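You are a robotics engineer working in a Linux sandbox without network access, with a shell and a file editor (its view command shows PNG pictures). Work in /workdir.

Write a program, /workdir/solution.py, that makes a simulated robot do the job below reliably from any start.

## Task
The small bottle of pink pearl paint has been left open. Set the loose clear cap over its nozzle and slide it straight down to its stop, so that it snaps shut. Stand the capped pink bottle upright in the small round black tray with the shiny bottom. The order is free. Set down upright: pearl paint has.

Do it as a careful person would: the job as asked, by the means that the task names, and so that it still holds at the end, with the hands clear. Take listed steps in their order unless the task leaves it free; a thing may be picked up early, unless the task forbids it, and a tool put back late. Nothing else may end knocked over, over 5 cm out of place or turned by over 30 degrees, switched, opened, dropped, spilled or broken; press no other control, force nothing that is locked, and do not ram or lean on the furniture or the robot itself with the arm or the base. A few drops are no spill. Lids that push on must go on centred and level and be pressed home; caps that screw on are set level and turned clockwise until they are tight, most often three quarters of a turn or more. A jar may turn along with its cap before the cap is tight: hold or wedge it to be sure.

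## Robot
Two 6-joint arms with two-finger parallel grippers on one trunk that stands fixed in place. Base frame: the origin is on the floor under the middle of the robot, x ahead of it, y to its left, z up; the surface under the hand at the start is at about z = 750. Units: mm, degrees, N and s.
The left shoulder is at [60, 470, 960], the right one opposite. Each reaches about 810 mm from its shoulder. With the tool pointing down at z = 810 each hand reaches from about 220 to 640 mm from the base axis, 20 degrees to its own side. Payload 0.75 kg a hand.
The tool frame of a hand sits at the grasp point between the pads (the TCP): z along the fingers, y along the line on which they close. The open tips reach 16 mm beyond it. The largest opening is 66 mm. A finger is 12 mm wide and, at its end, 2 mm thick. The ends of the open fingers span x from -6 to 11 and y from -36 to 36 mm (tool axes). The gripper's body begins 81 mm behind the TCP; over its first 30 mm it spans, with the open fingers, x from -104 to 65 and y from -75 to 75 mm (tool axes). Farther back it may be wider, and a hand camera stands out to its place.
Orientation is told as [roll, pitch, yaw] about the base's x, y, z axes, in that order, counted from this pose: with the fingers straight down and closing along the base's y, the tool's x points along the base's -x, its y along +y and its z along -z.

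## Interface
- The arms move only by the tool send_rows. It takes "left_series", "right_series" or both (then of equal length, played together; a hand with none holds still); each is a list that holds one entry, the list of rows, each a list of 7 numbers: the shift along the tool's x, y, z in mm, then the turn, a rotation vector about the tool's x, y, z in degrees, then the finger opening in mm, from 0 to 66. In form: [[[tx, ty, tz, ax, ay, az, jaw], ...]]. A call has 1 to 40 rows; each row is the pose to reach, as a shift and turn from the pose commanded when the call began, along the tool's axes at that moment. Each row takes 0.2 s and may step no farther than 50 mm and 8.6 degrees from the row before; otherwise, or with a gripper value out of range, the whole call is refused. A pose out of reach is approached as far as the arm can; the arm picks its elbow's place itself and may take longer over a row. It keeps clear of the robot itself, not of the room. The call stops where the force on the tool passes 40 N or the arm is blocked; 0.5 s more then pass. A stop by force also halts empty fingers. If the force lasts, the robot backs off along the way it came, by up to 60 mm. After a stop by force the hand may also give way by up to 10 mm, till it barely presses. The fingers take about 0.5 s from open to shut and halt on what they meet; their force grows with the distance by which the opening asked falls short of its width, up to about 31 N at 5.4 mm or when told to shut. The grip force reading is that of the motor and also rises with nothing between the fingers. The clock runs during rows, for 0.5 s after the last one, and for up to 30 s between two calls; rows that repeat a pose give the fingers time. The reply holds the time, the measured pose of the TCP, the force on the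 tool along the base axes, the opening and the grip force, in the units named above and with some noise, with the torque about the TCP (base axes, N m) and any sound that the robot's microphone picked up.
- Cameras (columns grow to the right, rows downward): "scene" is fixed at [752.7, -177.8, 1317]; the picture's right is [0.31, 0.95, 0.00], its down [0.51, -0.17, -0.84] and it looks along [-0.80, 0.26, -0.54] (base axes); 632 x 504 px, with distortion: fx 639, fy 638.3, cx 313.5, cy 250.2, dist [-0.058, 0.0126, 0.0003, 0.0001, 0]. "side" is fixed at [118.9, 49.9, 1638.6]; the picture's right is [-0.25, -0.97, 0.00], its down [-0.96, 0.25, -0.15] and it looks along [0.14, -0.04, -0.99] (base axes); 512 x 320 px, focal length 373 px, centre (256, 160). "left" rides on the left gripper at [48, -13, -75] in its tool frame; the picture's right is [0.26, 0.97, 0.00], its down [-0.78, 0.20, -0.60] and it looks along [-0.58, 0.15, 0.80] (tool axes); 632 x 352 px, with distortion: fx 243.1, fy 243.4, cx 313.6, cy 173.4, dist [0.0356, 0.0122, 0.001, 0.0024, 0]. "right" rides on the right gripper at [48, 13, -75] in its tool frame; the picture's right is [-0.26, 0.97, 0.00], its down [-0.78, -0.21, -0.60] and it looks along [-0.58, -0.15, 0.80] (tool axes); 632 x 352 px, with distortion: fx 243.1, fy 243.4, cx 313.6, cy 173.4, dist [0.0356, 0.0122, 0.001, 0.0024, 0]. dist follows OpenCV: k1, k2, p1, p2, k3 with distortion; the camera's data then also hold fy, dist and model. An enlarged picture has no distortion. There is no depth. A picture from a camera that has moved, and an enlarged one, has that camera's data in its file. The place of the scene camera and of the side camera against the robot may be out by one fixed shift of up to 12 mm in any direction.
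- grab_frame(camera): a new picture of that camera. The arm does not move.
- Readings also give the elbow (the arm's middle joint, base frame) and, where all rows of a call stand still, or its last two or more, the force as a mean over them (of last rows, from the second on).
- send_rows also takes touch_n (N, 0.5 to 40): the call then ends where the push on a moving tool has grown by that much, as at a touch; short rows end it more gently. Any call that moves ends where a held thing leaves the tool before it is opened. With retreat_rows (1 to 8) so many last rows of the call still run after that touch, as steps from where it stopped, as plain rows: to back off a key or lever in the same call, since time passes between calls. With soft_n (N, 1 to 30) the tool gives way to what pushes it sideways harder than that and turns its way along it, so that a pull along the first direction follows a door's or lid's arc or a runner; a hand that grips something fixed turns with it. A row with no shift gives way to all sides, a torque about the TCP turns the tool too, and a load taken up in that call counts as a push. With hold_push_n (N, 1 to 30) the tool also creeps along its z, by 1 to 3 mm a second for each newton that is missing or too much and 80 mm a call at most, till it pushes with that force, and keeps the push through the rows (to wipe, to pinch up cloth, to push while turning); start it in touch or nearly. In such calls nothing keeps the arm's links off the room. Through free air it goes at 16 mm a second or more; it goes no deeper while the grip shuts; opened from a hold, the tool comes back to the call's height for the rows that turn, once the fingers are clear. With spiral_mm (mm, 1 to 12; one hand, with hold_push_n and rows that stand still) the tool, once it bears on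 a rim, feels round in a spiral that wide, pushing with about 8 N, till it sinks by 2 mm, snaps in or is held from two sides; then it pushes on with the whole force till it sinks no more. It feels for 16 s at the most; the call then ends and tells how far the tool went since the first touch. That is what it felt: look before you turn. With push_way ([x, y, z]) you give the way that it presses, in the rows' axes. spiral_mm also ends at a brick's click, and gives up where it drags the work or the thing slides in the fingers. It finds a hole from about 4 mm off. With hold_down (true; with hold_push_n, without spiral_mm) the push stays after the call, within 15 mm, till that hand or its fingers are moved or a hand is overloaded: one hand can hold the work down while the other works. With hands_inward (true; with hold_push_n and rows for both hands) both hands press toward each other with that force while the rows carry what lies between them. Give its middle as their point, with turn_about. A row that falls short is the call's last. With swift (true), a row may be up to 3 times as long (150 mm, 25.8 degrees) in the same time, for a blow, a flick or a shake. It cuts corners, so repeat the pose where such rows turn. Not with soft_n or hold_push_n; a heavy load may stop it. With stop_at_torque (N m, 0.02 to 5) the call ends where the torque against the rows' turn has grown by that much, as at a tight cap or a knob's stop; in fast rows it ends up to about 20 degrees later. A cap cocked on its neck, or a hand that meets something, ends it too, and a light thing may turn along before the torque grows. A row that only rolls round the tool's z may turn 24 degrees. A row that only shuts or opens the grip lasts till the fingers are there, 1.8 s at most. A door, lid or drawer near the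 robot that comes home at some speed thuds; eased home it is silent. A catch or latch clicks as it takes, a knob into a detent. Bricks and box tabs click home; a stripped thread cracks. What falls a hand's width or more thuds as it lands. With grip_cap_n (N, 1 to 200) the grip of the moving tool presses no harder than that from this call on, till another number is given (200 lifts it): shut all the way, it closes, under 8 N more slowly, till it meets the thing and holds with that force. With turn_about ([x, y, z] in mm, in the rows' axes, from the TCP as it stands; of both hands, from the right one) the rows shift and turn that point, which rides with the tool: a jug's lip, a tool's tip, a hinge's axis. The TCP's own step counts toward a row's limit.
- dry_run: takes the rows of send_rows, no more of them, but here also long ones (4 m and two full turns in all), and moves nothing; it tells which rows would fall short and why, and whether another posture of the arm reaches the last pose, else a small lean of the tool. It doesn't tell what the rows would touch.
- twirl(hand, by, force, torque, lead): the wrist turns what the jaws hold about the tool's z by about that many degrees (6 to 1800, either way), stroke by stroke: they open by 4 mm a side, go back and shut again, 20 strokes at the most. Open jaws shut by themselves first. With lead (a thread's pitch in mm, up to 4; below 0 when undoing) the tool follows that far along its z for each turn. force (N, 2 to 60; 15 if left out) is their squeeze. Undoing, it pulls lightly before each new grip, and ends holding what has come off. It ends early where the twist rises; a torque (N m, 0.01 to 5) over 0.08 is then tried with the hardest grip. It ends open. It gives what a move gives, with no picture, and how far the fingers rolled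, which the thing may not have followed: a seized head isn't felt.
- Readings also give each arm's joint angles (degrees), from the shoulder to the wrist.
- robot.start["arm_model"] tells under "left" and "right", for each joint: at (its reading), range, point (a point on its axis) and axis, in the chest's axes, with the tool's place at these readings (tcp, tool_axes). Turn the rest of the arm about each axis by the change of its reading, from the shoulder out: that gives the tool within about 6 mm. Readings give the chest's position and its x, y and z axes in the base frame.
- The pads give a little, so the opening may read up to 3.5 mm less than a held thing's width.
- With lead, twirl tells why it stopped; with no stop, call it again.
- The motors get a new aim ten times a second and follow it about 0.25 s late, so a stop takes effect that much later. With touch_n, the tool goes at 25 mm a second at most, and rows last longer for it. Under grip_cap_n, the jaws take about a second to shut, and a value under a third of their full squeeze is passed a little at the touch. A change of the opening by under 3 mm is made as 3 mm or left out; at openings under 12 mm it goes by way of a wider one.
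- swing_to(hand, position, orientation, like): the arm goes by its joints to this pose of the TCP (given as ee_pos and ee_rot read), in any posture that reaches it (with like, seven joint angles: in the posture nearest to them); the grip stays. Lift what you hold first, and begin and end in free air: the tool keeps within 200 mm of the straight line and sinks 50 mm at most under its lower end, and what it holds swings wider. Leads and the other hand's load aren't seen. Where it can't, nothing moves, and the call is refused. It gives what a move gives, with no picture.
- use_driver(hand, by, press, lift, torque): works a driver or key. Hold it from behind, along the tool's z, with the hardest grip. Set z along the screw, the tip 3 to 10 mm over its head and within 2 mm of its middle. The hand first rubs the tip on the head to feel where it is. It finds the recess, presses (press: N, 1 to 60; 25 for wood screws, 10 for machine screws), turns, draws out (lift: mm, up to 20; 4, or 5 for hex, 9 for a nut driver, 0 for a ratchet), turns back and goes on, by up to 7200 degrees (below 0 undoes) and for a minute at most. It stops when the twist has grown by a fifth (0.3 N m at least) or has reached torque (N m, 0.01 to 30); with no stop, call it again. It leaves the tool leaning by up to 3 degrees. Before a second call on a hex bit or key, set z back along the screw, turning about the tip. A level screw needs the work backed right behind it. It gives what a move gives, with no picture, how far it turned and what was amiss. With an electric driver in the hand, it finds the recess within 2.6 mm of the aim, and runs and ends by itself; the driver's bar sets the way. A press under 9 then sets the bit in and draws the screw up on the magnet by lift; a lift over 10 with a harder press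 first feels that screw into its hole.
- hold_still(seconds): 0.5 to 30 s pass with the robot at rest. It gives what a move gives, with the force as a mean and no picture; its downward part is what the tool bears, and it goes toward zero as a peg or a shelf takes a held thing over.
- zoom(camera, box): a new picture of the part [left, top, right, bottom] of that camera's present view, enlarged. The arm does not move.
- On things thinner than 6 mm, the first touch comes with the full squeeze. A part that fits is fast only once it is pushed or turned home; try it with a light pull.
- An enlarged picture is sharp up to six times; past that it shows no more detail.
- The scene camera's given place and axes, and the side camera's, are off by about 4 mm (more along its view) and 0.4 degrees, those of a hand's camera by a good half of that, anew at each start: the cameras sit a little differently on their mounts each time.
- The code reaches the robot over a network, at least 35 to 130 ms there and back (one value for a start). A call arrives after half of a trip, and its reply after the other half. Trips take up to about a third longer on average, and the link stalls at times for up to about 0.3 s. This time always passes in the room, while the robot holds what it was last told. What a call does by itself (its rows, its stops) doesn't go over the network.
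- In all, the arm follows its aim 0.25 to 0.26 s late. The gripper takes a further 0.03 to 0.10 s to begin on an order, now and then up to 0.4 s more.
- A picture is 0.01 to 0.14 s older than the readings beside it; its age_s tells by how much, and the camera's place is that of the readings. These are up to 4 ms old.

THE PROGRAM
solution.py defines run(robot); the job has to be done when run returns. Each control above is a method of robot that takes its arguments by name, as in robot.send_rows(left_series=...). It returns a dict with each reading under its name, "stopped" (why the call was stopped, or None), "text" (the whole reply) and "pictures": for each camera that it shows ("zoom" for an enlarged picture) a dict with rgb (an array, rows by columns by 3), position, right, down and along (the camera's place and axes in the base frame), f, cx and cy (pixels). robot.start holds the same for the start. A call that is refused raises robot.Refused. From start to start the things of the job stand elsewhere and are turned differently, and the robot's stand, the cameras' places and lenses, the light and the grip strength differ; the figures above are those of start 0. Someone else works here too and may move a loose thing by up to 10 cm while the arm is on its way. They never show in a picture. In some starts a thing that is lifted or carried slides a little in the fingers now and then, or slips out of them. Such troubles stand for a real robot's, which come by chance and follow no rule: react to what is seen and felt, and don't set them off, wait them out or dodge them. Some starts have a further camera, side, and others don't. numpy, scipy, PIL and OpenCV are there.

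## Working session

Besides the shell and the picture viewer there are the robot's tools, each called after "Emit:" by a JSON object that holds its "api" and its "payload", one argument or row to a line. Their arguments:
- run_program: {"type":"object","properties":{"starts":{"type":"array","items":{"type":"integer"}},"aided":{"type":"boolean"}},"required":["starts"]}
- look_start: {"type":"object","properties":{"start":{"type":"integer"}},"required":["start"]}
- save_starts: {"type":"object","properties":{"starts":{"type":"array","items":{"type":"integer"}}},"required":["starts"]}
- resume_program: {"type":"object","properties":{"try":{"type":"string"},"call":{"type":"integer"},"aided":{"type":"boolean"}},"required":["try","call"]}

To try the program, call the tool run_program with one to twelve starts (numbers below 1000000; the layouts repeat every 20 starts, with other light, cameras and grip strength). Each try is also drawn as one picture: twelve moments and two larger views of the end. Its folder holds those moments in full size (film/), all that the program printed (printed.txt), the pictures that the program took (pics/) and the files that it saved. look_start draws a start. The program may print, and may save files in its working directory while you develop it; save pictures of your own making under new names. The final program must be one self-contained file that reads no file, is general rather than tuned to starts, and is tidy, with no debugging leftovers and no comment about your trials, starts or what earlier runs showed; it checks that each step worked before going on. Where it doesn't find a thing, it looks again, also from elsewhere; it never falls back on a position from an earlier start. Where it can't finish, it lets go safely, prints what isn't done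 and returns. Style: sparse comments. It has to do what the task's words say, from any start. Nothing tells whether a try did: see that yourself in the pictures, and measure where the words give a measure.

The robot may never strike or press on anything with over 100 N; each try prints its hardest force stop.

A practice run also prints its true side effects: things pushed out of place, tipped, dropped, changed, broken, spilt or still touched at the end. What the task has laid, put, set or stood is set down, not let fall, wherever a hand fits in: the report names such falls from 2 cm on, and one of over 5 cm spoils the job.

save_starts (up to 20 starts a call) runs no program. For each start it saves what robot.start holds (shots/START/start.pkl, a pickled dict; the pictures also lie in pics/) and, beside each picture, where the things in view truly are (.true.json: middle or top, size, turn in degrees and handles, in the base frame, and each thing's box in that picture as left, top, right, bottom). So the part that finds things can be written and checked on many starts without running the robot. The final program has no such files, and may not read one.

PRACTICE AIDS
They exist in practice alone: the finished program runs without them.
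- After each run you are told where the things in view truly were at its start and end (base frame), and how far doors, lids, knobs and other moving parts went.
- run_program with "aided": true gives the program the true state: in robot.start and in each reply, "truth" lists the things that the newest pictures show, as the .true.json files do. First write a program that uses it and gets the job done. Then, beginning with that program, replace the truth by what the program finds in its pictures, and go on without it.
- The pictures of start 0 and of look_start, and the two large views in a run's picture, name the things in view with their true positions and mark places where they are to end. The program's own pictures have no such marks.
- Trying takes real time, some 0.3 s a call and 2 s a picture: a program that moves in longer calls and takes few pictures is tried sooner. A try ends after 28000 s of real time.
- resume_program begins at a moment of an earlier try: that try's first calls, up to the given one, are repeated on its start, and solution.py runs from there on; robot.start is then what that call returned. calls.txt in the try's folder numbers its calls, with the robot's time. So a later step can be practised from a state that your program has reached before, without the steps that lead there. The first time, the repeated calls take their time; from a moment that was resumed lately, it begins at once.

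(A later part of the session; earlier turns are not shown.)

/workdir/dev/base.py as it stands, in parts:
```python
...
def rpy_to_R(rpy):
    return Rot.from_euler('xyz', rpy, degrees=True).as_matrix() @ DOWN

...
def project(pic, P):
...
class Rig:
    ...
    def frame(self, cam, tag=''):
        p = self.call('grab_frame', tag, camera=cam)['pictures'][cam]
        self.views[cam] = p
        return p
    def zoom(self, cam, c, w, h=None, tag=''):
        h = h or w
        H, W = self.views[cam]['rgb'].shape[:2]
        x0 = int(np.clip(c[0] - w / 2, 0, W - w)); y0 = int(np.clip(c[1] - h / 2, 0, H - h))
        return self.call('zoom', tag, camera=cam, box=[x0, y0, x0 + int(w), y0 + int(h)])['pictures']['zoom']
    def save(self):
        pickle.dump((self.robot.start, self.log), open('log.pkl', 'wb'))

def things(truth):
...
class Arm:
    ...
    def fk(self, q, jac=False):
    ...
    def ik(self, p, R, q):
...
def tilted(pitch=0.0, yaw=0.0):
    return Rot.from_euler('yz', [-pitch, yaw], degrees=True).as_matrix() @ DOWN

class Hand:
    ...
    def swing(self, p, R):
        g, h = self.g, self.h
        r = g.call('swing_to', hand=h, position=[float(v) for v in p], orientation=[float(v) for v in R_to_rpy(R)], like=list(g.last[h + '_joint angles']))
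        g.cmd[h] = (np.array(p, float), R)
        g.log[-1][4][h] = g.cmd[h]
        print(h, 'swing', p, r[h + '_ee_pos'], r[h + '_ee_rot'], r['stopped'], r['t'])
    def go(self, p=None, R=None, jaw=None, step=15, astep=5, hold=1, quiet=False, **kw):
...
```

View /workdir/pics/m.png

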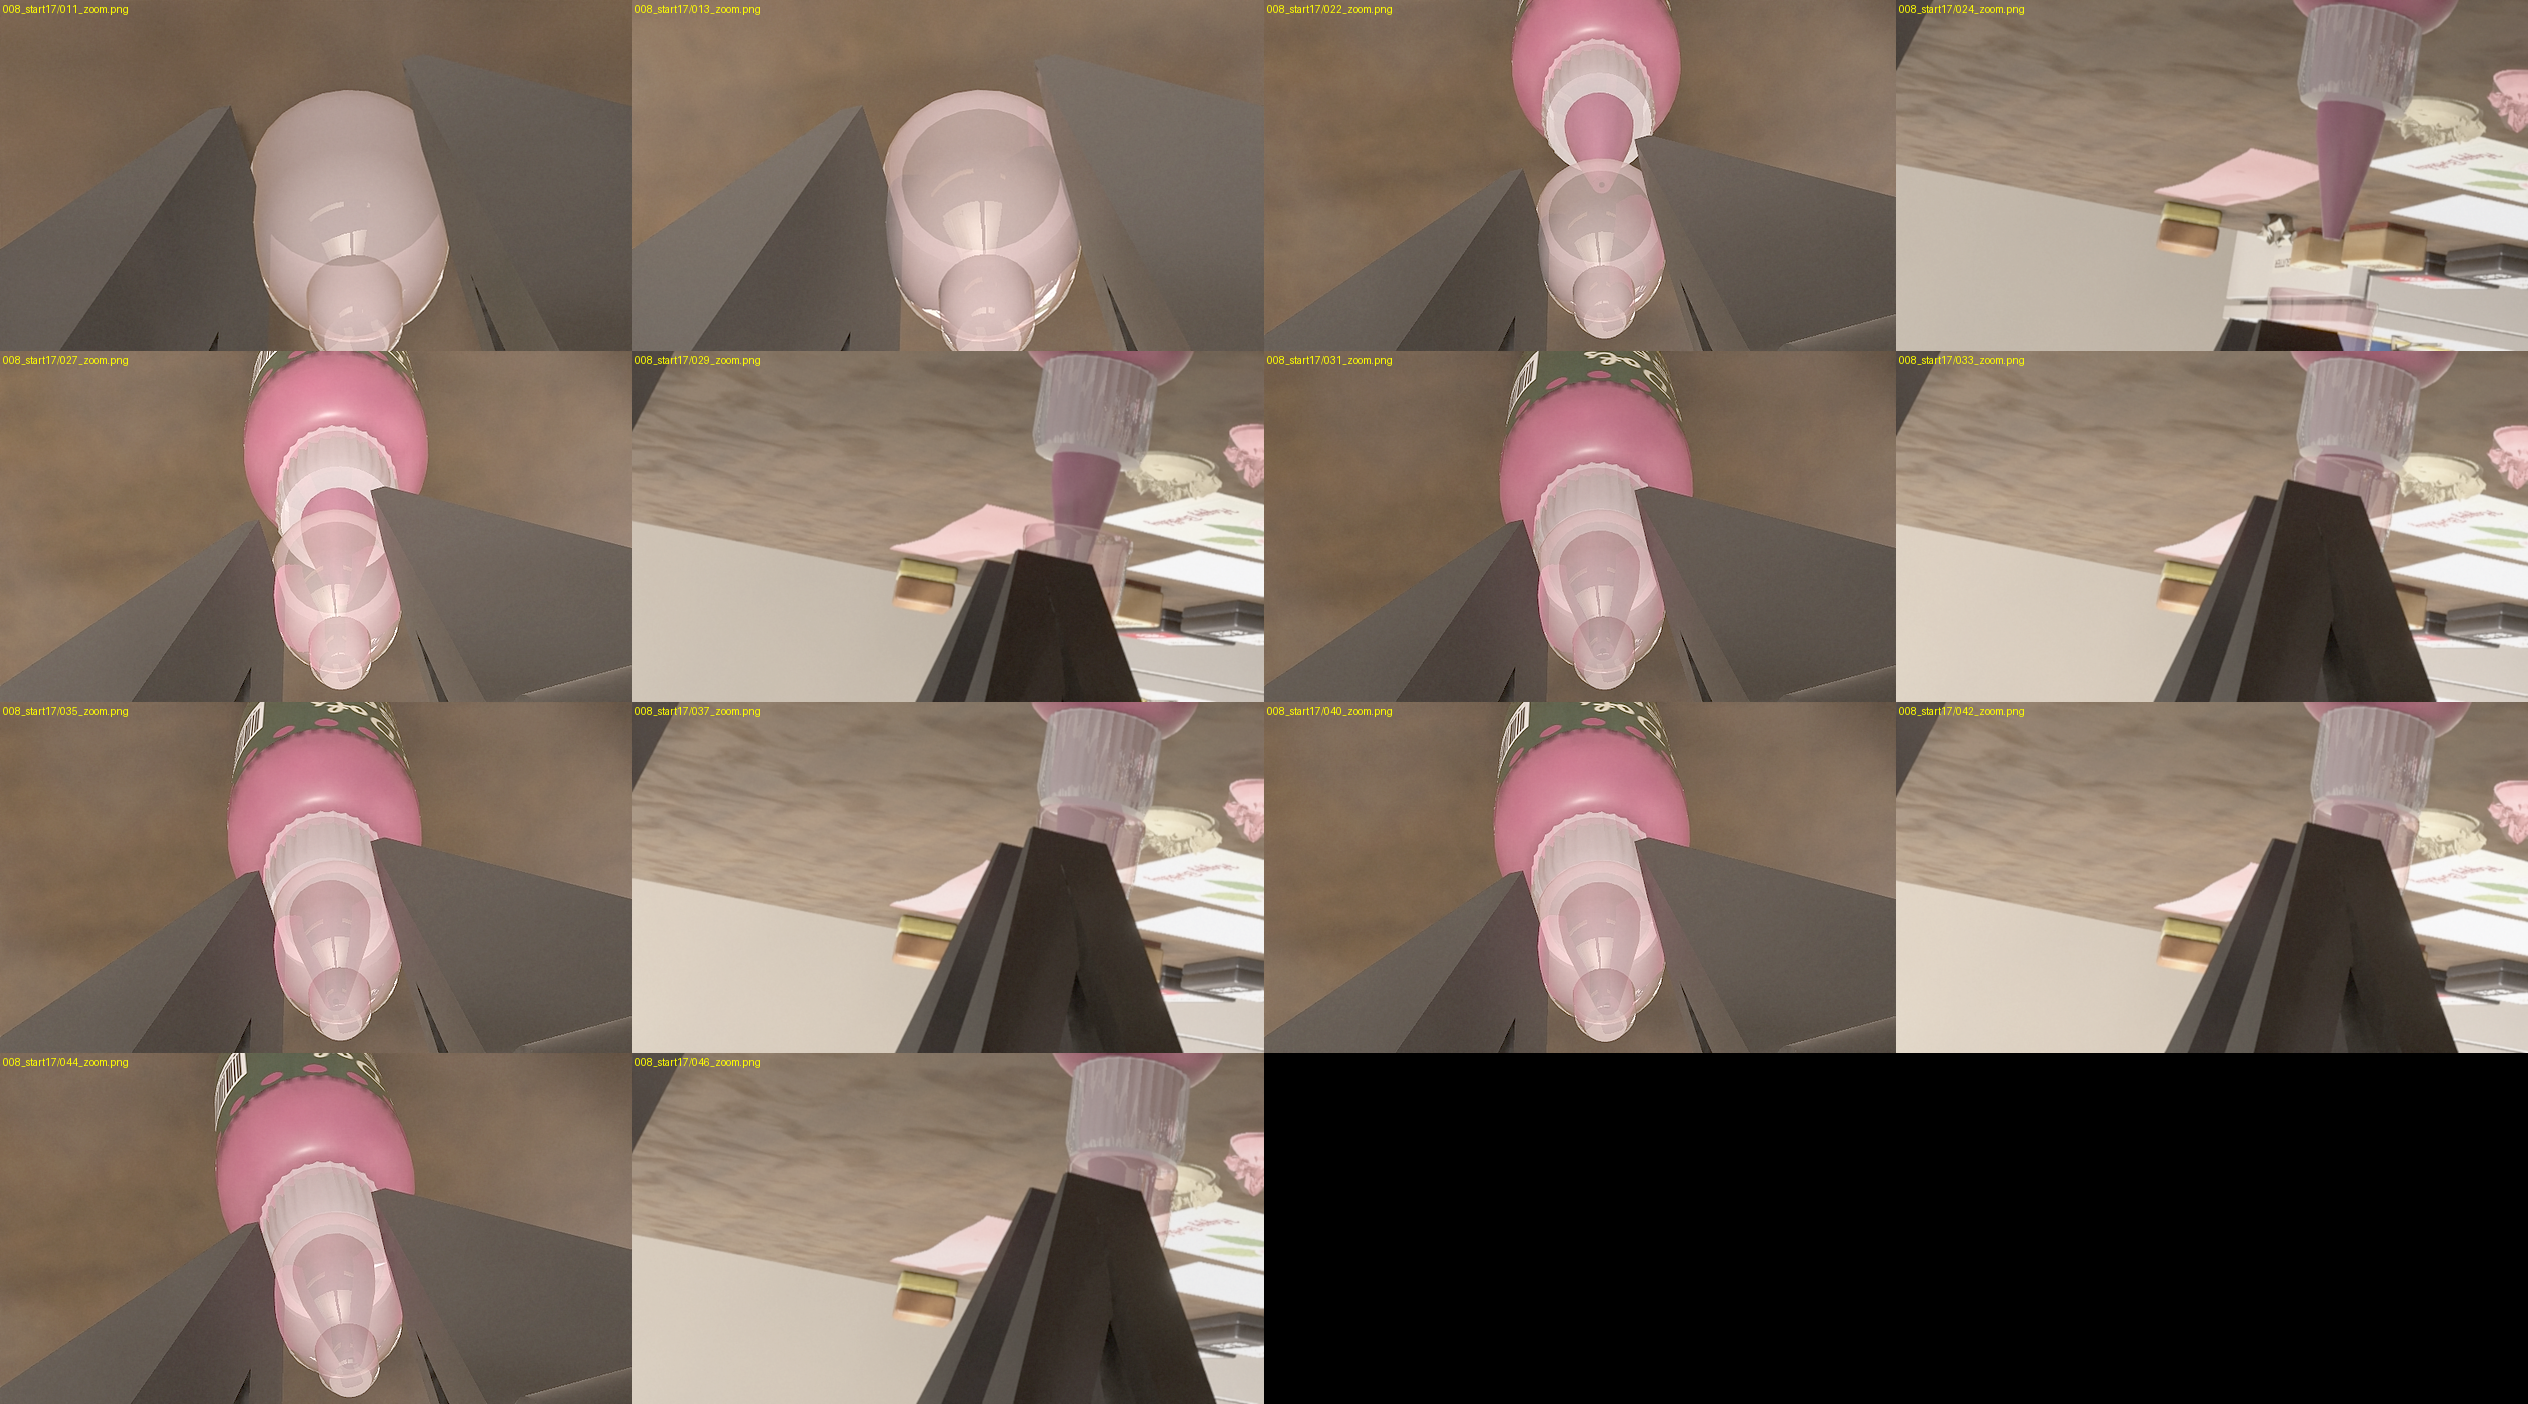

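```bash
cd /workdir && python3 - <<'E'
import pickle
s,log=pickle.load(open('runs/008_start17/log.pkl','rb'))
keys=set()
for i,(n,tag,kw,r,c) in enumerate(log):
    new=set(r)-keys; keys|=set(r)
    if new and i>0: print(i,n,{k:r[k] for k in new if k!='pictures'})
    if 'sound' in r['text'] or 'click' in r['text']: print(i,r['text'])
print(log[-4][3]['text']); print([t for t in log[-1][3]['truth'] if 'pearl' in t['name']])
E
cat runs/008_start17/calls.txt | tail -22
```

```text
2 send_rows {"right joints allow a turn about the tool's z of": [120.0, -220.0]}
6 send_rows {'left_mean force': [7.52, -5.99, 0.5], 'right_mean force': [3.95, 4.47, 7.56]}
7 grab_frame {'taken': ''}
8 zoom {'6.03 times; it has an f, cx and cy of its own': ''}
11 send_rows {"left joints allow a turn about the tool's z of": [70.0, -270.0]}
17 zoom {'3.92 times; it has an f, cx and cy of its own': ''}
19 zoom {'4.87 times; it has an f, cx and cy of its own': ''}
t: 37.3
left_ee_pos: [327.6, 25.0, 836.7]
left_ee_rot: [0.8, -45.7, -75.7]
left_wrist_force: [2.7, -3.7, -7.1]
left_ft_torque: [0.0, -0.03, 0.06]
left_opening: 66.0
left_finger_force: 0.0
left_joint angles: [53.2, 26.3, 0.0, 112.6, 99.3, 15.3, -115.8]
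left_elbow: [172.1, 320.9, 1202.0]
right_ee_pos: [341.8, -36.4, 834.9]
right_ee_rot: [1.8, -2.6, -2.2]
right_wrist_force: [0.9, 1.0, 18.8]
right_ft_torque: [-0.38, 0.05, 0.04]
right_opening: 12.0
right_finger_force: 29.5
right_joint angles: [57.5, 38.6, 0.0, 75.6, -1.5, 63.0, 60.3]
right_elbow: [185.9, -273.0, 1157.0]
right joints allow a turn about the tool's z of: [110.0, -230.0]
chest position: [-0.2, -0.1, 959.9]
chest axes: [[1.0, 0.0, 0.0003], [0.0, 1.0, 0.0001], [-0.0003, -0.0001, 1.0]]
[{'name': 'pearl paint bottle', 'centre': [344.0, -40.0, 792.0], 'size': [25.0, 25.0, 82.0], 'yaw': -167.0, 'tilt': 3, 'foot_top_z': [750.0, 834.0]}, {'name': 'pearl paint cap', 'centre': [345.0, -39.0, 826.0], 'size': [14.0, 12.0, 21.0], 'yaw': -90.0, 'tilt': 2, 'foot_top_z': [815.0, 837.0]}, {'name': 'pearl paint cap', 'centre': [410.0, 250.0, 826.0], 'size': [14.0, 12.0, 21.0], 'yaw': -90.0, 'tilt': 0, 'foot_top_z': [815.0, 836.0]}, {'name': 'pearl paint bottle', 'centre': [410.0, 250.0, 791.0], 'size': [25.0, 25.0, 82.0], 'yaw': -90.0, 'tilt': 0, 'foot_top_z': [750.0, 832.0]}]
19 27.3 s grab_frame
20 27.3 s zoom
21 29.7 s send_rows
22 29.7 s zoom
23 29.8 s grab_frame
24 29.8 s zoom
25 31.4 s send_rows
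26 31.4 s zoom
27 31.5 s grab_frame
28 31.5 s zoom
29 32.9 s send_rows
30 32.9 s zoom
31 33.0 s grab_frame
32 33.0 s zoom
33 34.8 s send_rows
34 34.9 s zoom
35 34.9 s grab_frame
36 35.0 s zoom
37 37.3 s send_rows
38 37.4 s zoom
39 37.4 s grab_frame
40 37.5 s zoom
```

```bash
cd /workdir && cat > dev/ex7.py <<'E'
def run(robot):
    print(list(robot.start))
    def show(r):
        print(r['right_ee_pos'], r['right_wrist_force'], r['right_opening'], r['stopped'], [k for k in r if 'sound' in k], [(t['name'][12:], t['centre'], t['tilt']) for t in r['truth'] if 'pearl' in t['name'] and t['centre'][1] < 150])
    show(robot.start)
    for k in range(4):
        show(robot.send_rows(right_series=[[[0, 0, -3 * i, 0, 0, 0, 0] for i in range(1, 7)]]))
    show(robot.send_rows(right_series=[[[0, 0, 0, 0, 0, 0, 0]] * 10]))
    robot.zoom(camera='right', box=[236, 80, 396, 170])
    robot.grab_frame(camera='left')
E
cat dev/base.py dev/ex7.py > solution.py
```

```text
(no output)
```

Emit:
{"api": "resume_program", "payload": {
  "try": "008_start17",
  "call": 37,
  "aided": true
}}

```text
start 17: the program ran to its end; ended at 47 s after 7 calls; force stops 0; side effects: paint pink/cap is still touched; picture: runs/009_start17/film.png
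truly, at the start (base frame, mm): pearl paint bottle middle [341.0, -43.0, 791.0], turned -166.0 degrees; paint tray top [314.0, 105.0, 752.0], turned 125.0 degrees; pearl paint cap middle [370.0, -120.0, 760.0], turned -90.0 degrees; paint tray middle [314.0, 105.0, 756.0], turned 125.0 degrees; pearl paint cap middle [410.0, 250.0, 826.0], turned -90.0 degrees; chiffon rosette middle [467.0, -220.0, 755.0]; chiffon rosette middle [458.0, -281.0, 755.0]; pearl paint bottle middle [410.0, 250.0, 791.0], turned -90.0 degrees; sealed kraft envelope middle [609.0, -61.0, 750.0], turned -92.0 degrees; sunflower card middle [608.0, -49.0, 751.0], turned -92.0 degrees; glitter glue cap middle [675.0, -255.0, 826.0], turned -102.0 degrees; old card front middle [555.0, -365.0, 750.0], turned -94.0 degrees; paper pad middle [514.0, 296.0, 752.0], turned -109.0 degrees; left trim rosette middle [611.0, 99.0, 760.0]
truly, at the end (base frame, mm): pearl paint bottle middle [335.0, -52.0, 824.0], turned -167.0 degrees; paint tray top [314.0, 105.0, 752.0], turned 125.0 degrees; pearl paint cap middle [336.0, -49.0, 859.0], turned -90.0 degrees; paint tray middle [314.0, 105.0, 756.0], turned 125.0 degrees; chiffon rosette middle [467.0, -220.0, 755.0]; pearl paint cap middle [410.0, 250.0, 826.0], turned -90.0 degrees; pearl paint bottle middle [410.0, 250.0, 791.0], turned -90.0 degrees; chiffon rosette middle [458.0, -281.0, 755.0]; sunflower card middle [608.0, -49.0, 751.0], turned -92.0 degrees; sealed kraft envelope middle [609.0, -61.0, 750.0], turned -92.0 degrees; paper pad middle [514.0, 296.0, 752.0], turned -109.0 degrees; coloured pencil middle [628.0, -271.0, 753.0], turned -168.0 degrees; card kit pack middle [562.0, 321.0, 756.0], turned -109.0 degrees; glitter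 glue cap middle [675.0, -255.0, 826.0], turned -102.0 degrees; old card front middle [555.0, -365.0, 750.0], turned -94.0 degrees; glitter glue bottle middle [675.0, -255.0, 791.0], turned -102.0 degrees
truly, parts that move: punch lever turns from 0 (shut) to 20 (open) degrees: -0 at the start, -0 to -0 on the way, -0 at the end; front flap turns from 0 (shut) to 175 (open) degrees: -0 at the start, -0 to -0 on the way, -0 at the end
['stopped', 'text', 't', 'left_ee_pos', 'left_ee_rot', 'left_wrist_force', 'left_ft_torque', 'left_opening', 'left_finger_force', 'left_joint angles', 'left_elbow', 'right_ee_pos', 'right_ee_rot', 'right_wrist_force', 'right_ft_torque', 'right_opening', 'right_finger_force', 'right_joint angles', 'right_elbow', "right joints allow a turn about the tool's z of", 'chest position', 'chest axes', 'truth', 'pictures', 'arm_model']
[342.0, -36.3, 834.9] [1.4, 0.2, 19.9] 12.0 None [] [('bottle', [344.0, -40.0, 792.0], 3), ('cap', [345.0, -39.0, 826.0], 2)]
[338.2, -41.2, 834.6] [-3.4, -6.2, 0.9] 12.0 None [] [('bottle', [341.0, -44.0, 791.0], 0), ('cap', [341.0, -44.0, 826.0], 2)]
[334.3, -47.0, 836.1] [-2.9, -4.9, -7.2] 12.0 None [] [('bottle', [336.0, -52.0, 793.0], 4), ('cap', [337.0, -50.0, 827.0], 4)]
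[333.3, -47.4, 847.6] [1.4, 0.4, -8.5] 12.0 None [] [('bottle', [335.0, -53.0, 805.0], 4), ('cap', [336.0, -51.0, 839.0], 4)]
[333.8, -46.9, 865.4] [-0.1, -0.9, -9.0] 12.0 None [] [('bottle', [335.0, -53.0, 822.0], 4), ('cap', [336.0, -50.0, 857.0], 4)]
[334.2, -46.3, 867.4] [3.1, 5.5, -7.7] 12.0 None [] [('bottle', [335.0, -52.0, 824.0], 4), ('cap', [336.0, -49.0, 859.0], 4)]
```

Emit:
{"api": "resume_program", "payload": {
  "try": "008_start17",
  "call": 25,
  "aided": true
}}

```text
start 17: the program ran to its end; ended at 41 s after 7 calls; force stops 0; side effects: paint pink/cap is still touched; picture: runs/010_start17/film.png
truly, at the start (base frame, mm): pearl paint bottle middle [341.0, -43.0, 791.0], turned -166.0 degrees; paint tray top [314.0, 105.0, 752.0], turned 125.0 degrees; pearl paint cap middle [370.0, -120.0, 760.0], turned -90.0 degrees; paint tray middle [314.0, 105.0, 756.0], turned 125.0 degrees; pearl paint cap middle [410.0, 250.0, 826.0], turned -90.0 degrees; chiffon rosette middle [467.0, -220.0, 755.0]; chiffon rosette middle [458.0, -281.0, 755.0]; pearl paint bottle middle [410.0, 250.0, 791.0], turned -90.0 degrees; sealed kraft envelope middle [609.0, -61.0, 750.0], turned -92.0 degrees; sunflower card middle [608.0, -49.0, 751.0], turned -92.0 degrees; glitter glue cap middle [675.0, -255.0, 826.0], turned -102.0 degrees; old card front middle [555.0, -365.0, 750.0], turned -94.0 degrees; paper pad middle [514.0, 296.0, 752.0], turned -109.0 degrees; left trim rosette middle [611.0, 99.0, 760.0]
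truly, at the end (base frame, mm): pearl paint bottle middle [337.0, -50.0, 791.0], turned -167.0 degrees; paint tray top [314.0, 105.0, 752.0], turned 125.0 degrees; pearl paint cap middle [336.0, -52.0, 870.0], turned -90.0 degrees; paint tray middle [314.0, 105.0, 756.0], turned 125.0 degrees; chiffon rosette middle [467.0, -220.0, 755.0]; pearl paint cap middle [410.0, 250.0, 826.0], turned -90.0 degrees; pearl paint bottle middle [410.0, 250.0, 791.0], turned -90.0 degrees; chiffon rosette middle [458.0, -281.0, 755.0]; sunflower card middle [608.0, -49.0, 751.0], turned -92.0 degrees; sealed kraft envelope middle [609.0, -61.0, 750.0], turned -92.0 degrees; paper pad middle [514.0, 296.0, 752.0], turned -109.0 degrees; coloured pencil middle [628.0, -271.0, 753.0], turned -168.0 degrees; card kit pack middle [562.0, 321.0, 756.0], turned -109.0 degrees; glitter glue cap middle [675.0, -255.0, 826.0], turned -102.0 degrees; old card front middle [555.0, -365.0, 750.0], turned -94.0 degrees; glitter glue bottle middle [675.0, -255.0, 791.0], turned -102.0 degrees
truly, parts that move: punch lever turns from 0 (shut) to 20 (open) degrees: -0 at the start, -0 to -0 on the way, -0 at the end; front flap turns from 0 (shut) to 175 (open) degrees: -0 at the start, -0 to -0 on the way, -0 at the end
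['stopped', 'text', 't', 'left_ee_pos', 'left_ee_rot', 'left_wrist_force', 'left_ft_torque', 'left_opening', 'left_finger_force', 'left_joint angles', 'left_elbow', 'right_ee_pos', 'right_ee_rot', 'right_wrist_force', 'right_ft_torque', 'right_opening', 'right_finger_force', 'right_joint angles', 'right_elbow', "right joints allow a turn about the tool's z of", 'chest position', 'chest axes', 'truth', 'pictures', 'arm_model']
[338.5, -41.2, 835.8] [5.7, 6.2, 6.5] 12.0 None [] [('bottle', [342.0, -45.0, 791.0], 0), ('cap', [341.0, -44.0, 827.0], 0)]
[334.4, -46.0, 837.3] [-1.8, -4.7, -4.7] 12.0 None [] [('bottle', [339.0, -47.0, 792.0], 5), ('cap', [337.0, -49.0, 828.0], 2)]
[333.3, -47.7, 847.1] [0.3, -0.1, -9.7] 12.0 None [] [('bottle', [337.0, -50.0, 791.0], 0), ('cap', [336.0, -51.0, 838.0], 3)]
[333.6, -47.3, 865.7] [0.2, 0.2, -8.6] 12.0 None [] [('bottle', [337.0, -50.0, 791.0], 0), ('cap', [336.0, -51.0, 857.0], 3)]
[332.8, -48.1, 877.1] [0.4, -1.4, -14.3] 12.0 None [] [('bottle', [337.0, -50.0, 791.0], 0), ('cap', [335.0, -52.0, 868.0], 4)]
[333.4, -47.7, 878.6] [1.3, -0.2, -12.0] 12.0 None [] [('bottle', [337.0, -50.0, 791.0], 0), ('cap', [336.0, -52.0, 870.0], 4)]
```

Emit:
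{"api": "resume_program", "payload": {
  "try": "008_start17",
  "call": 29,
  "aided": true
}}

```text
start 17: the program ran to its end; ended at 43 s after 7 calls; force stops 0; side effects: paint pink/cap is still touched; picture: runs/011_start17/film.png
truly, at the start (base frame, mm): pearl paint bottle middle [341.0, -43.0, 791.0], turned -166.0 degrees; paint tray top [314.0, 105.0, 752.0], turned 125.0 degrees; pearl paint cap middle [370.0, -120.0, 760.0], turned -90.0 degrees; paint tray middle [314.0, 105.0, 756.0], turned 125.0 degrees; pearl paint cap middle [410.0, 250.0, 826.0], turned -90.0 degrees; chiffon rosette middle [467.0, -220.0, 755.0]; chiffon rosette middle [458.0, -281.0, 755.0]; pearl paint bottle middle [410.0, 250.0, 791.0], turned -90.0 degrees; sealed kraft envelope middle [609.0, -61.0, 750.0], turned -92.0 degrees; sunflower card middle [608.0, -49.0, 751.0], turned -92.0 degrees; glitter glue cap middle [675.0, -255.0, 826.0], turned -102.0 degrees; old card front middle [555.0, -365.0, 750.0], turned -94.0 degrees; paper pad middle [514.0, 296.0, 752.0], turned -109.0 degrees; left trim rosette middle [611.0, 99.0, 760.0]
truly, at the end (base frame, mm): pearl paint bottle middle [335.0, -53.0, 833.0], turned -167.0 degrees; paint tray top [314.0, 105.0, 752.0], turned 125.0 degrees; pearl paint cap middle [336.0, -51.0, 868.0], turned -90.0 degrees; paint tray middle [314.0, 105.0, 756.0], turned 125.0 degrees; chiffon rosette middle [467.0, -220.0, 755.0]; pearl paint cap middle [410.0, 250.0, 826.0], turned -90.0 degrees; pearl paint bottle middle [410.0, 250.0, 791.0], turned -90.0 degrees; chiffon rosette middle [458.0, -281.0, 755.0]; sunflower card middle [608.0, -49.0, 751.0], turned -92.0 degrees; sealed kraft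 envelope middle [609.0, -61.0, 750.0], turned -92.0 degrees; left trim rosette middle [611.0, 99.0, 760.0]; middle trim rosette middle [621.0, 63.0, 761.0]; right trim rosette middle [633.0, 26.0, 762.0]; paper pad middle [514.0, 296.0, 752.0], turned -109.0 degrees; front flap middle [672.0, 84.0, 760.0], turned to -0.0 degrees (shut 0.0, open 175.0); coloured pencil middle [628.0, -271.0, 753.0], turned -168.0 degrees
truly, parts that move: front flap turns from 0 (shut) to 175 (open) degrees: -0 at the start, -0 to -0 on the way, -0 at the end
['stopped', 'text', 't', 'left_ee_pos', 'left_ee_rot', 'left_wrist_force', 'left_ft_torque', 'left_opening', 'left_finger_force', 'left_joint angles', 'left_elbow', 'right_ee_pos', 'right_ee_rot', 'right_wrist_force', 'right_ft_torque', 'right_opening', 'right_finger_force', 'right_joint angles', 'right_elbow', "right joints allow a turn about the tool's z of", 'chest position', 'chest axes', 'truth', 'pictures', 'arm_model']
[339.3, -40.1, 835.6] [3.2, 2.9, 10.7] 12.0 None [] [('bottle', [342.0, -44.0, 791.0], 1), ('cap', [342.0, -43.0, 827.0], 0)]
[335.6, -46.0, 835.4] [-5.7, -9.9, -5.4] 12.0 None [] [('bottle', [338.0, -50.0, 792.0], 2), ('cap', [338.0, -49.0, 826.0], 2)]
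[334.2, -48.0, 841.6] [-0.8, -1.2, -10.3] 12.0 None [] [('bottle', [336.0, -53.0, 798.0], 3), ('cap', [336.0, -51.0, 833.0], 3)]
[334.8, -46.9, 859.5] [-1.0, -1.3, -9.6] 12.0 None [] [('bottle', [336.0, -52.0, 816.0], 3), ('cap', [337.0, -50.0, 851.0], 3)]
[333.9, -48.1, 874.6] [-0.2, -1.0, -12.8] 12.0 None [] [('bottle', [335.0, -53.0, 831.0], 3), ('cap', [336.0, -51.0, 866.0], 3)]
[334.3, -47.7, 876.3] [-0.9, -2.8, -10.5] 12.0 None [] [('bottle', [335.0, -53.0, 833.0], 3), ('cap', [336.0, -51.0, 868.0], 3)]
```

```bash
cd /workdir && cat > dev/an5.py <<'E'
import sys; sys.path.insert(0,'dev')
from base import *
np.set_printoptions(precision=2,suppress=True,linewidth=200)
for run in sys.argv[1:]:
    start,log=pickle.load(open(run+'/log.pkl','rb'))
    A=Arm(start,'right'); E=[];T=[]
    for name,tag,kw,r,cmd in log:
        if name!='send_rows' or 'right_series' not in kw: continue
        q=np.array(r['right_joint angles'])[A.J]
        q=A.ik(np.array(r['right_ee_pos']),rpy_to_R(r['right_ee_rot']),q); qc=A.ik(*cmd['right'],q)
        _,_,J=A.fk(q,True)
        tau=np.degrees(J[:3]).T@r['right_wrist_force']/1000+J[3:].T@r['right_ft_torque']
        E.append(q-qc);T.append(tau)
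        if '008' in run: print(r['right_ee_pos'],q-qc,tau)
    E=np.array(E);T=np.array(T)
    for j in range(6):
        c=np.polyfit(E[:,j],T[:,j],1); print(run,j,c,np.corrcoef(E[:,j],T[:,j])[0,1].round(2),'tau range',np.percentile(T[:,j],[10,90]))
E
python3 dev/an5.py runs/004_start1 runs/006_start17 runs/006_start3 runs/008_start17
cat > dev/ex8.py <<'E'
def run(robot):
    np.set_printoptions(suppress=True, linewidth=200)
    g = Rig(robot)
    T = things(robot.start['truth'])
    L, Rr = Hand(g, 'left'), Hand(g, 'right')
    c, b, t = T['cap'], T['bottle'], T['tray']
    L.swing([280, 330, 980], tilted(0, -15))
    Rr.swing([280, -130, 980], tilted(0, 15))
    for x in (260, 350, 440):
        Rr.go([x, -130, 980], tilted(0, 15), quiet=True)
        g.frame('right', 'survey')
    Rr.go([c[0], c[1], 880], tilted(0, 15), quiet=True)
    g.frame('right', 'near')
    for jaw in (66, 40, 14):
        Rr.go(jaw=jaw, hold=4, quiet=True)
        g.frame('right', 'jaw')
        g.zoom('right', (316, 150), 210, 117, 'jawzoom')
    a = np.degrees(np.arctan2(*(b - c)[1::-1]))
    a = (a + 120) % 360 - 120
    for z in (850, 800):
        Rr.go([c[0], c[1], z], tilted(0, a), jaw=40 if z > 810 else 30, quiet=True)
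        p = g.frame('right', 'cap')
        g.zoom('right', project(p, c), 140, 78, 'capzoom')
    Rr.go([c[0], c[1], 900], tilted(0, a), jaw=66, quiet=True)
    for pitch, z in ((0, 900), (0, 870), (25, 870)):
        Rr.go([b[0] - 15, b[1] - 15, z], tilted(pitch, 45), quiet=True)
        p = g.frame('right', 'bottle')
        g.zoom('right', project(p, b), 260, 145, 'bottlezoom')
    Rr.go([300, -300, 980], tilted(0, 15), quiet=True)
    for x in (260, 350, 440):
        L.go([x, 150, 980], tilted(0, -15), quiet=True)
        g.frame('left', 'survey')
    L.go([t[0] + 10, t[1] + 15, 880], tilted(0, -15), quiet=True)
    g.frame('left', 'near')
    for jaw in (66, 40, 14):
        L.go(jaw=jaw, hold=4, quiet=True)
        g.frame('left', 'jaw')
        g.zoom('left', (316, 150), 210, 117, 'jawzoom')
    g.save()
E
cat dev/base.py dev/ex8.py > solution.py
```

```text
runs/004_start1 0 [ 1.55 -0.04] 0.65 tau range [-0.48  0.53]
runs/004_start1 1 [-0.64  0.86] -0.27 tau range [-2.54  3.41]
runs/004_start1 2 [7.8  1.54] 0.85 tau range [-6.49  6.93]
runs/004_start1 3 [-0.23 -0.01] -0.15 tau range [-0.19  0.2 ]
runs/004_start1 4 [-5.52  1.27] -0.54 tau range [-4.64  4.49]
runs/004_start1 5 [ 0.1  -0.01] 0.63 tau range [-0.04  0.04]
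runs/006_start17 0 [1.29 0.03] 0.54 tau range [-0.42  0.52]
runs/006_start17 1 [-0.47  1.34] -0.5 tau range [-0.71  1.99]
runs/006_start17 2 [ 8.84 -2.12] 0.81 tau range [-5.85  6.07]
runs/006_start17 3 [0.77 0.03] 0.77 tau range [-0.33  0.34]
runs/006_start17 4 [-7.18  0.4 ] -0.56 tau range [-4.23  3.89]
runs/006_start17 5 [ 0.14 -0.01] 0.54 tau range [-0.08  0.07]
runs/006_start3 0 [ 1.11 -0.01] 0.38 tau range [-0.41  0.38]
runs/006_start3 1 [-0.43  1.21] -0.4 tau range [-0.86  2.  ]
runs/006_start3 2 [ 7.96 -1.91] 0.76 tau range [-5.38  5.88]
runs/006_start3 3 [0.72 0.04] 0.7 tau range [-0.25  0.23]
runs/006_start3 4 [-6.25  0.42] -0.47 tau range [-3.95  3.78]
runs/006_start3 5 [ 0.12 -0.  ] 0.51 tau range [-0.06  0.06]
[367.2, -117.3, 810.9] [-0.11  0.32  0.45  0.19  0.29 -0.12] [-0.46  0.6   5.14 -0.04  3.56  0.03]
[367.6, -117.4, 810.1] [-0.03  0.86 -0.06  0.26 -0.07  0.19] [ 0.27 -1.84 -3.28  0.11 -1.39  0.02]
[367.4, -117.9, 771.4] [-0.11  0.2  -0.14  0.04  0.32  0.  ] [-0.03 -2.32 -1.57  0.09 -0.07  0.09]
[367.3, -117.8, 770.5] [ 0.03  0.27 -0.11 -0.19  0.26  0.4 ] [ 0.43 -2.61 -1.52  0.16  0.06  0.02]
[367.4, -117.8, 770.0] [ 0.03  0.27  0.02 -0.22 -0.    0.42] [ 0.29 -4.48 -3.94 -0.09 -0.89 -0.04]
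[366.0, -117.8, 879.9] [ 0.14  2.61  0.56 -0.07  0.12  0.31] [ 0.29  4.42  2.95  0.    0.03 -0.04]
[339.5, -41.4, 860.2] [-0.25  0.01  1.04  0.1  -0.51 -0.14] [-0.65  1.33  6.03 -0.15  4.01  0.01]
[339.1, -40.6, 859.4] [-0.21  0.34  0.6   0.03 -0.11 -0.13] [-0.63  1.68  5.98 -0.24  3.85 -0.06]
[338.6, -40.3, 859.6] [-0.16  2.69 -0.19  0.08  0.23 -0.22] [-0.46  0.33 -3.31 -0.05 -2.91  0.01]
[339.1, -40.7, 844.6] [-0.04  0.45 -0.38  0.    0.52 -0.23] [ 0.26 -2.36 -1.78  0.06 -0.18 -0.03]
[338.4, -41.2, 835.9] [-0.06  0.4   0.09 -0.22  0.03 -0.17] [-0.46 -4.08 -4.04 -0.16 -1.22  0.  ]
[339.5, -40.3, 835.7] [-0.   -0.1   0.01 -0.18  0.28 -0.09] [-0.68 -6.16 -4.46 -0.23 -0.69  0.02]
[340.0, -39.3, 835.0] [-0.13 -0.59 -0.27 -0.2   0.62 -0.24] [-0.71 -8.8  -6.17 -0.31 -0.84  0.05]
[341.8, -36.4, 834.9] [-0.05 -1.17 -0.44 -0.28  0.35 -0.21] [-0.07 -9.54 -5.41 -0.28 -0.1  -0.06]
runs/008_start17 0 [3.   0.02] 0.71 tau range [-0.68  0.29]
runs/008_start17 1 [ 2.77 -3.71] 0.73 tau range [-8.01  1.58]
runs/008_start17 2 [ 8.76 -1.83] 0.87 tau range [-5.13  5.73]
runs/008_start17 3 [ 0.4  -0.06] 0.45 tau range [-0.27  0.1 ]
runs/008_start17 4 [-3.2   0.76] -0.44 tau range [-1.34  3.76]
runs/008_start17 5 [-0.01  0.  ] -0.07 tau range [-0.05  0.04]
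```

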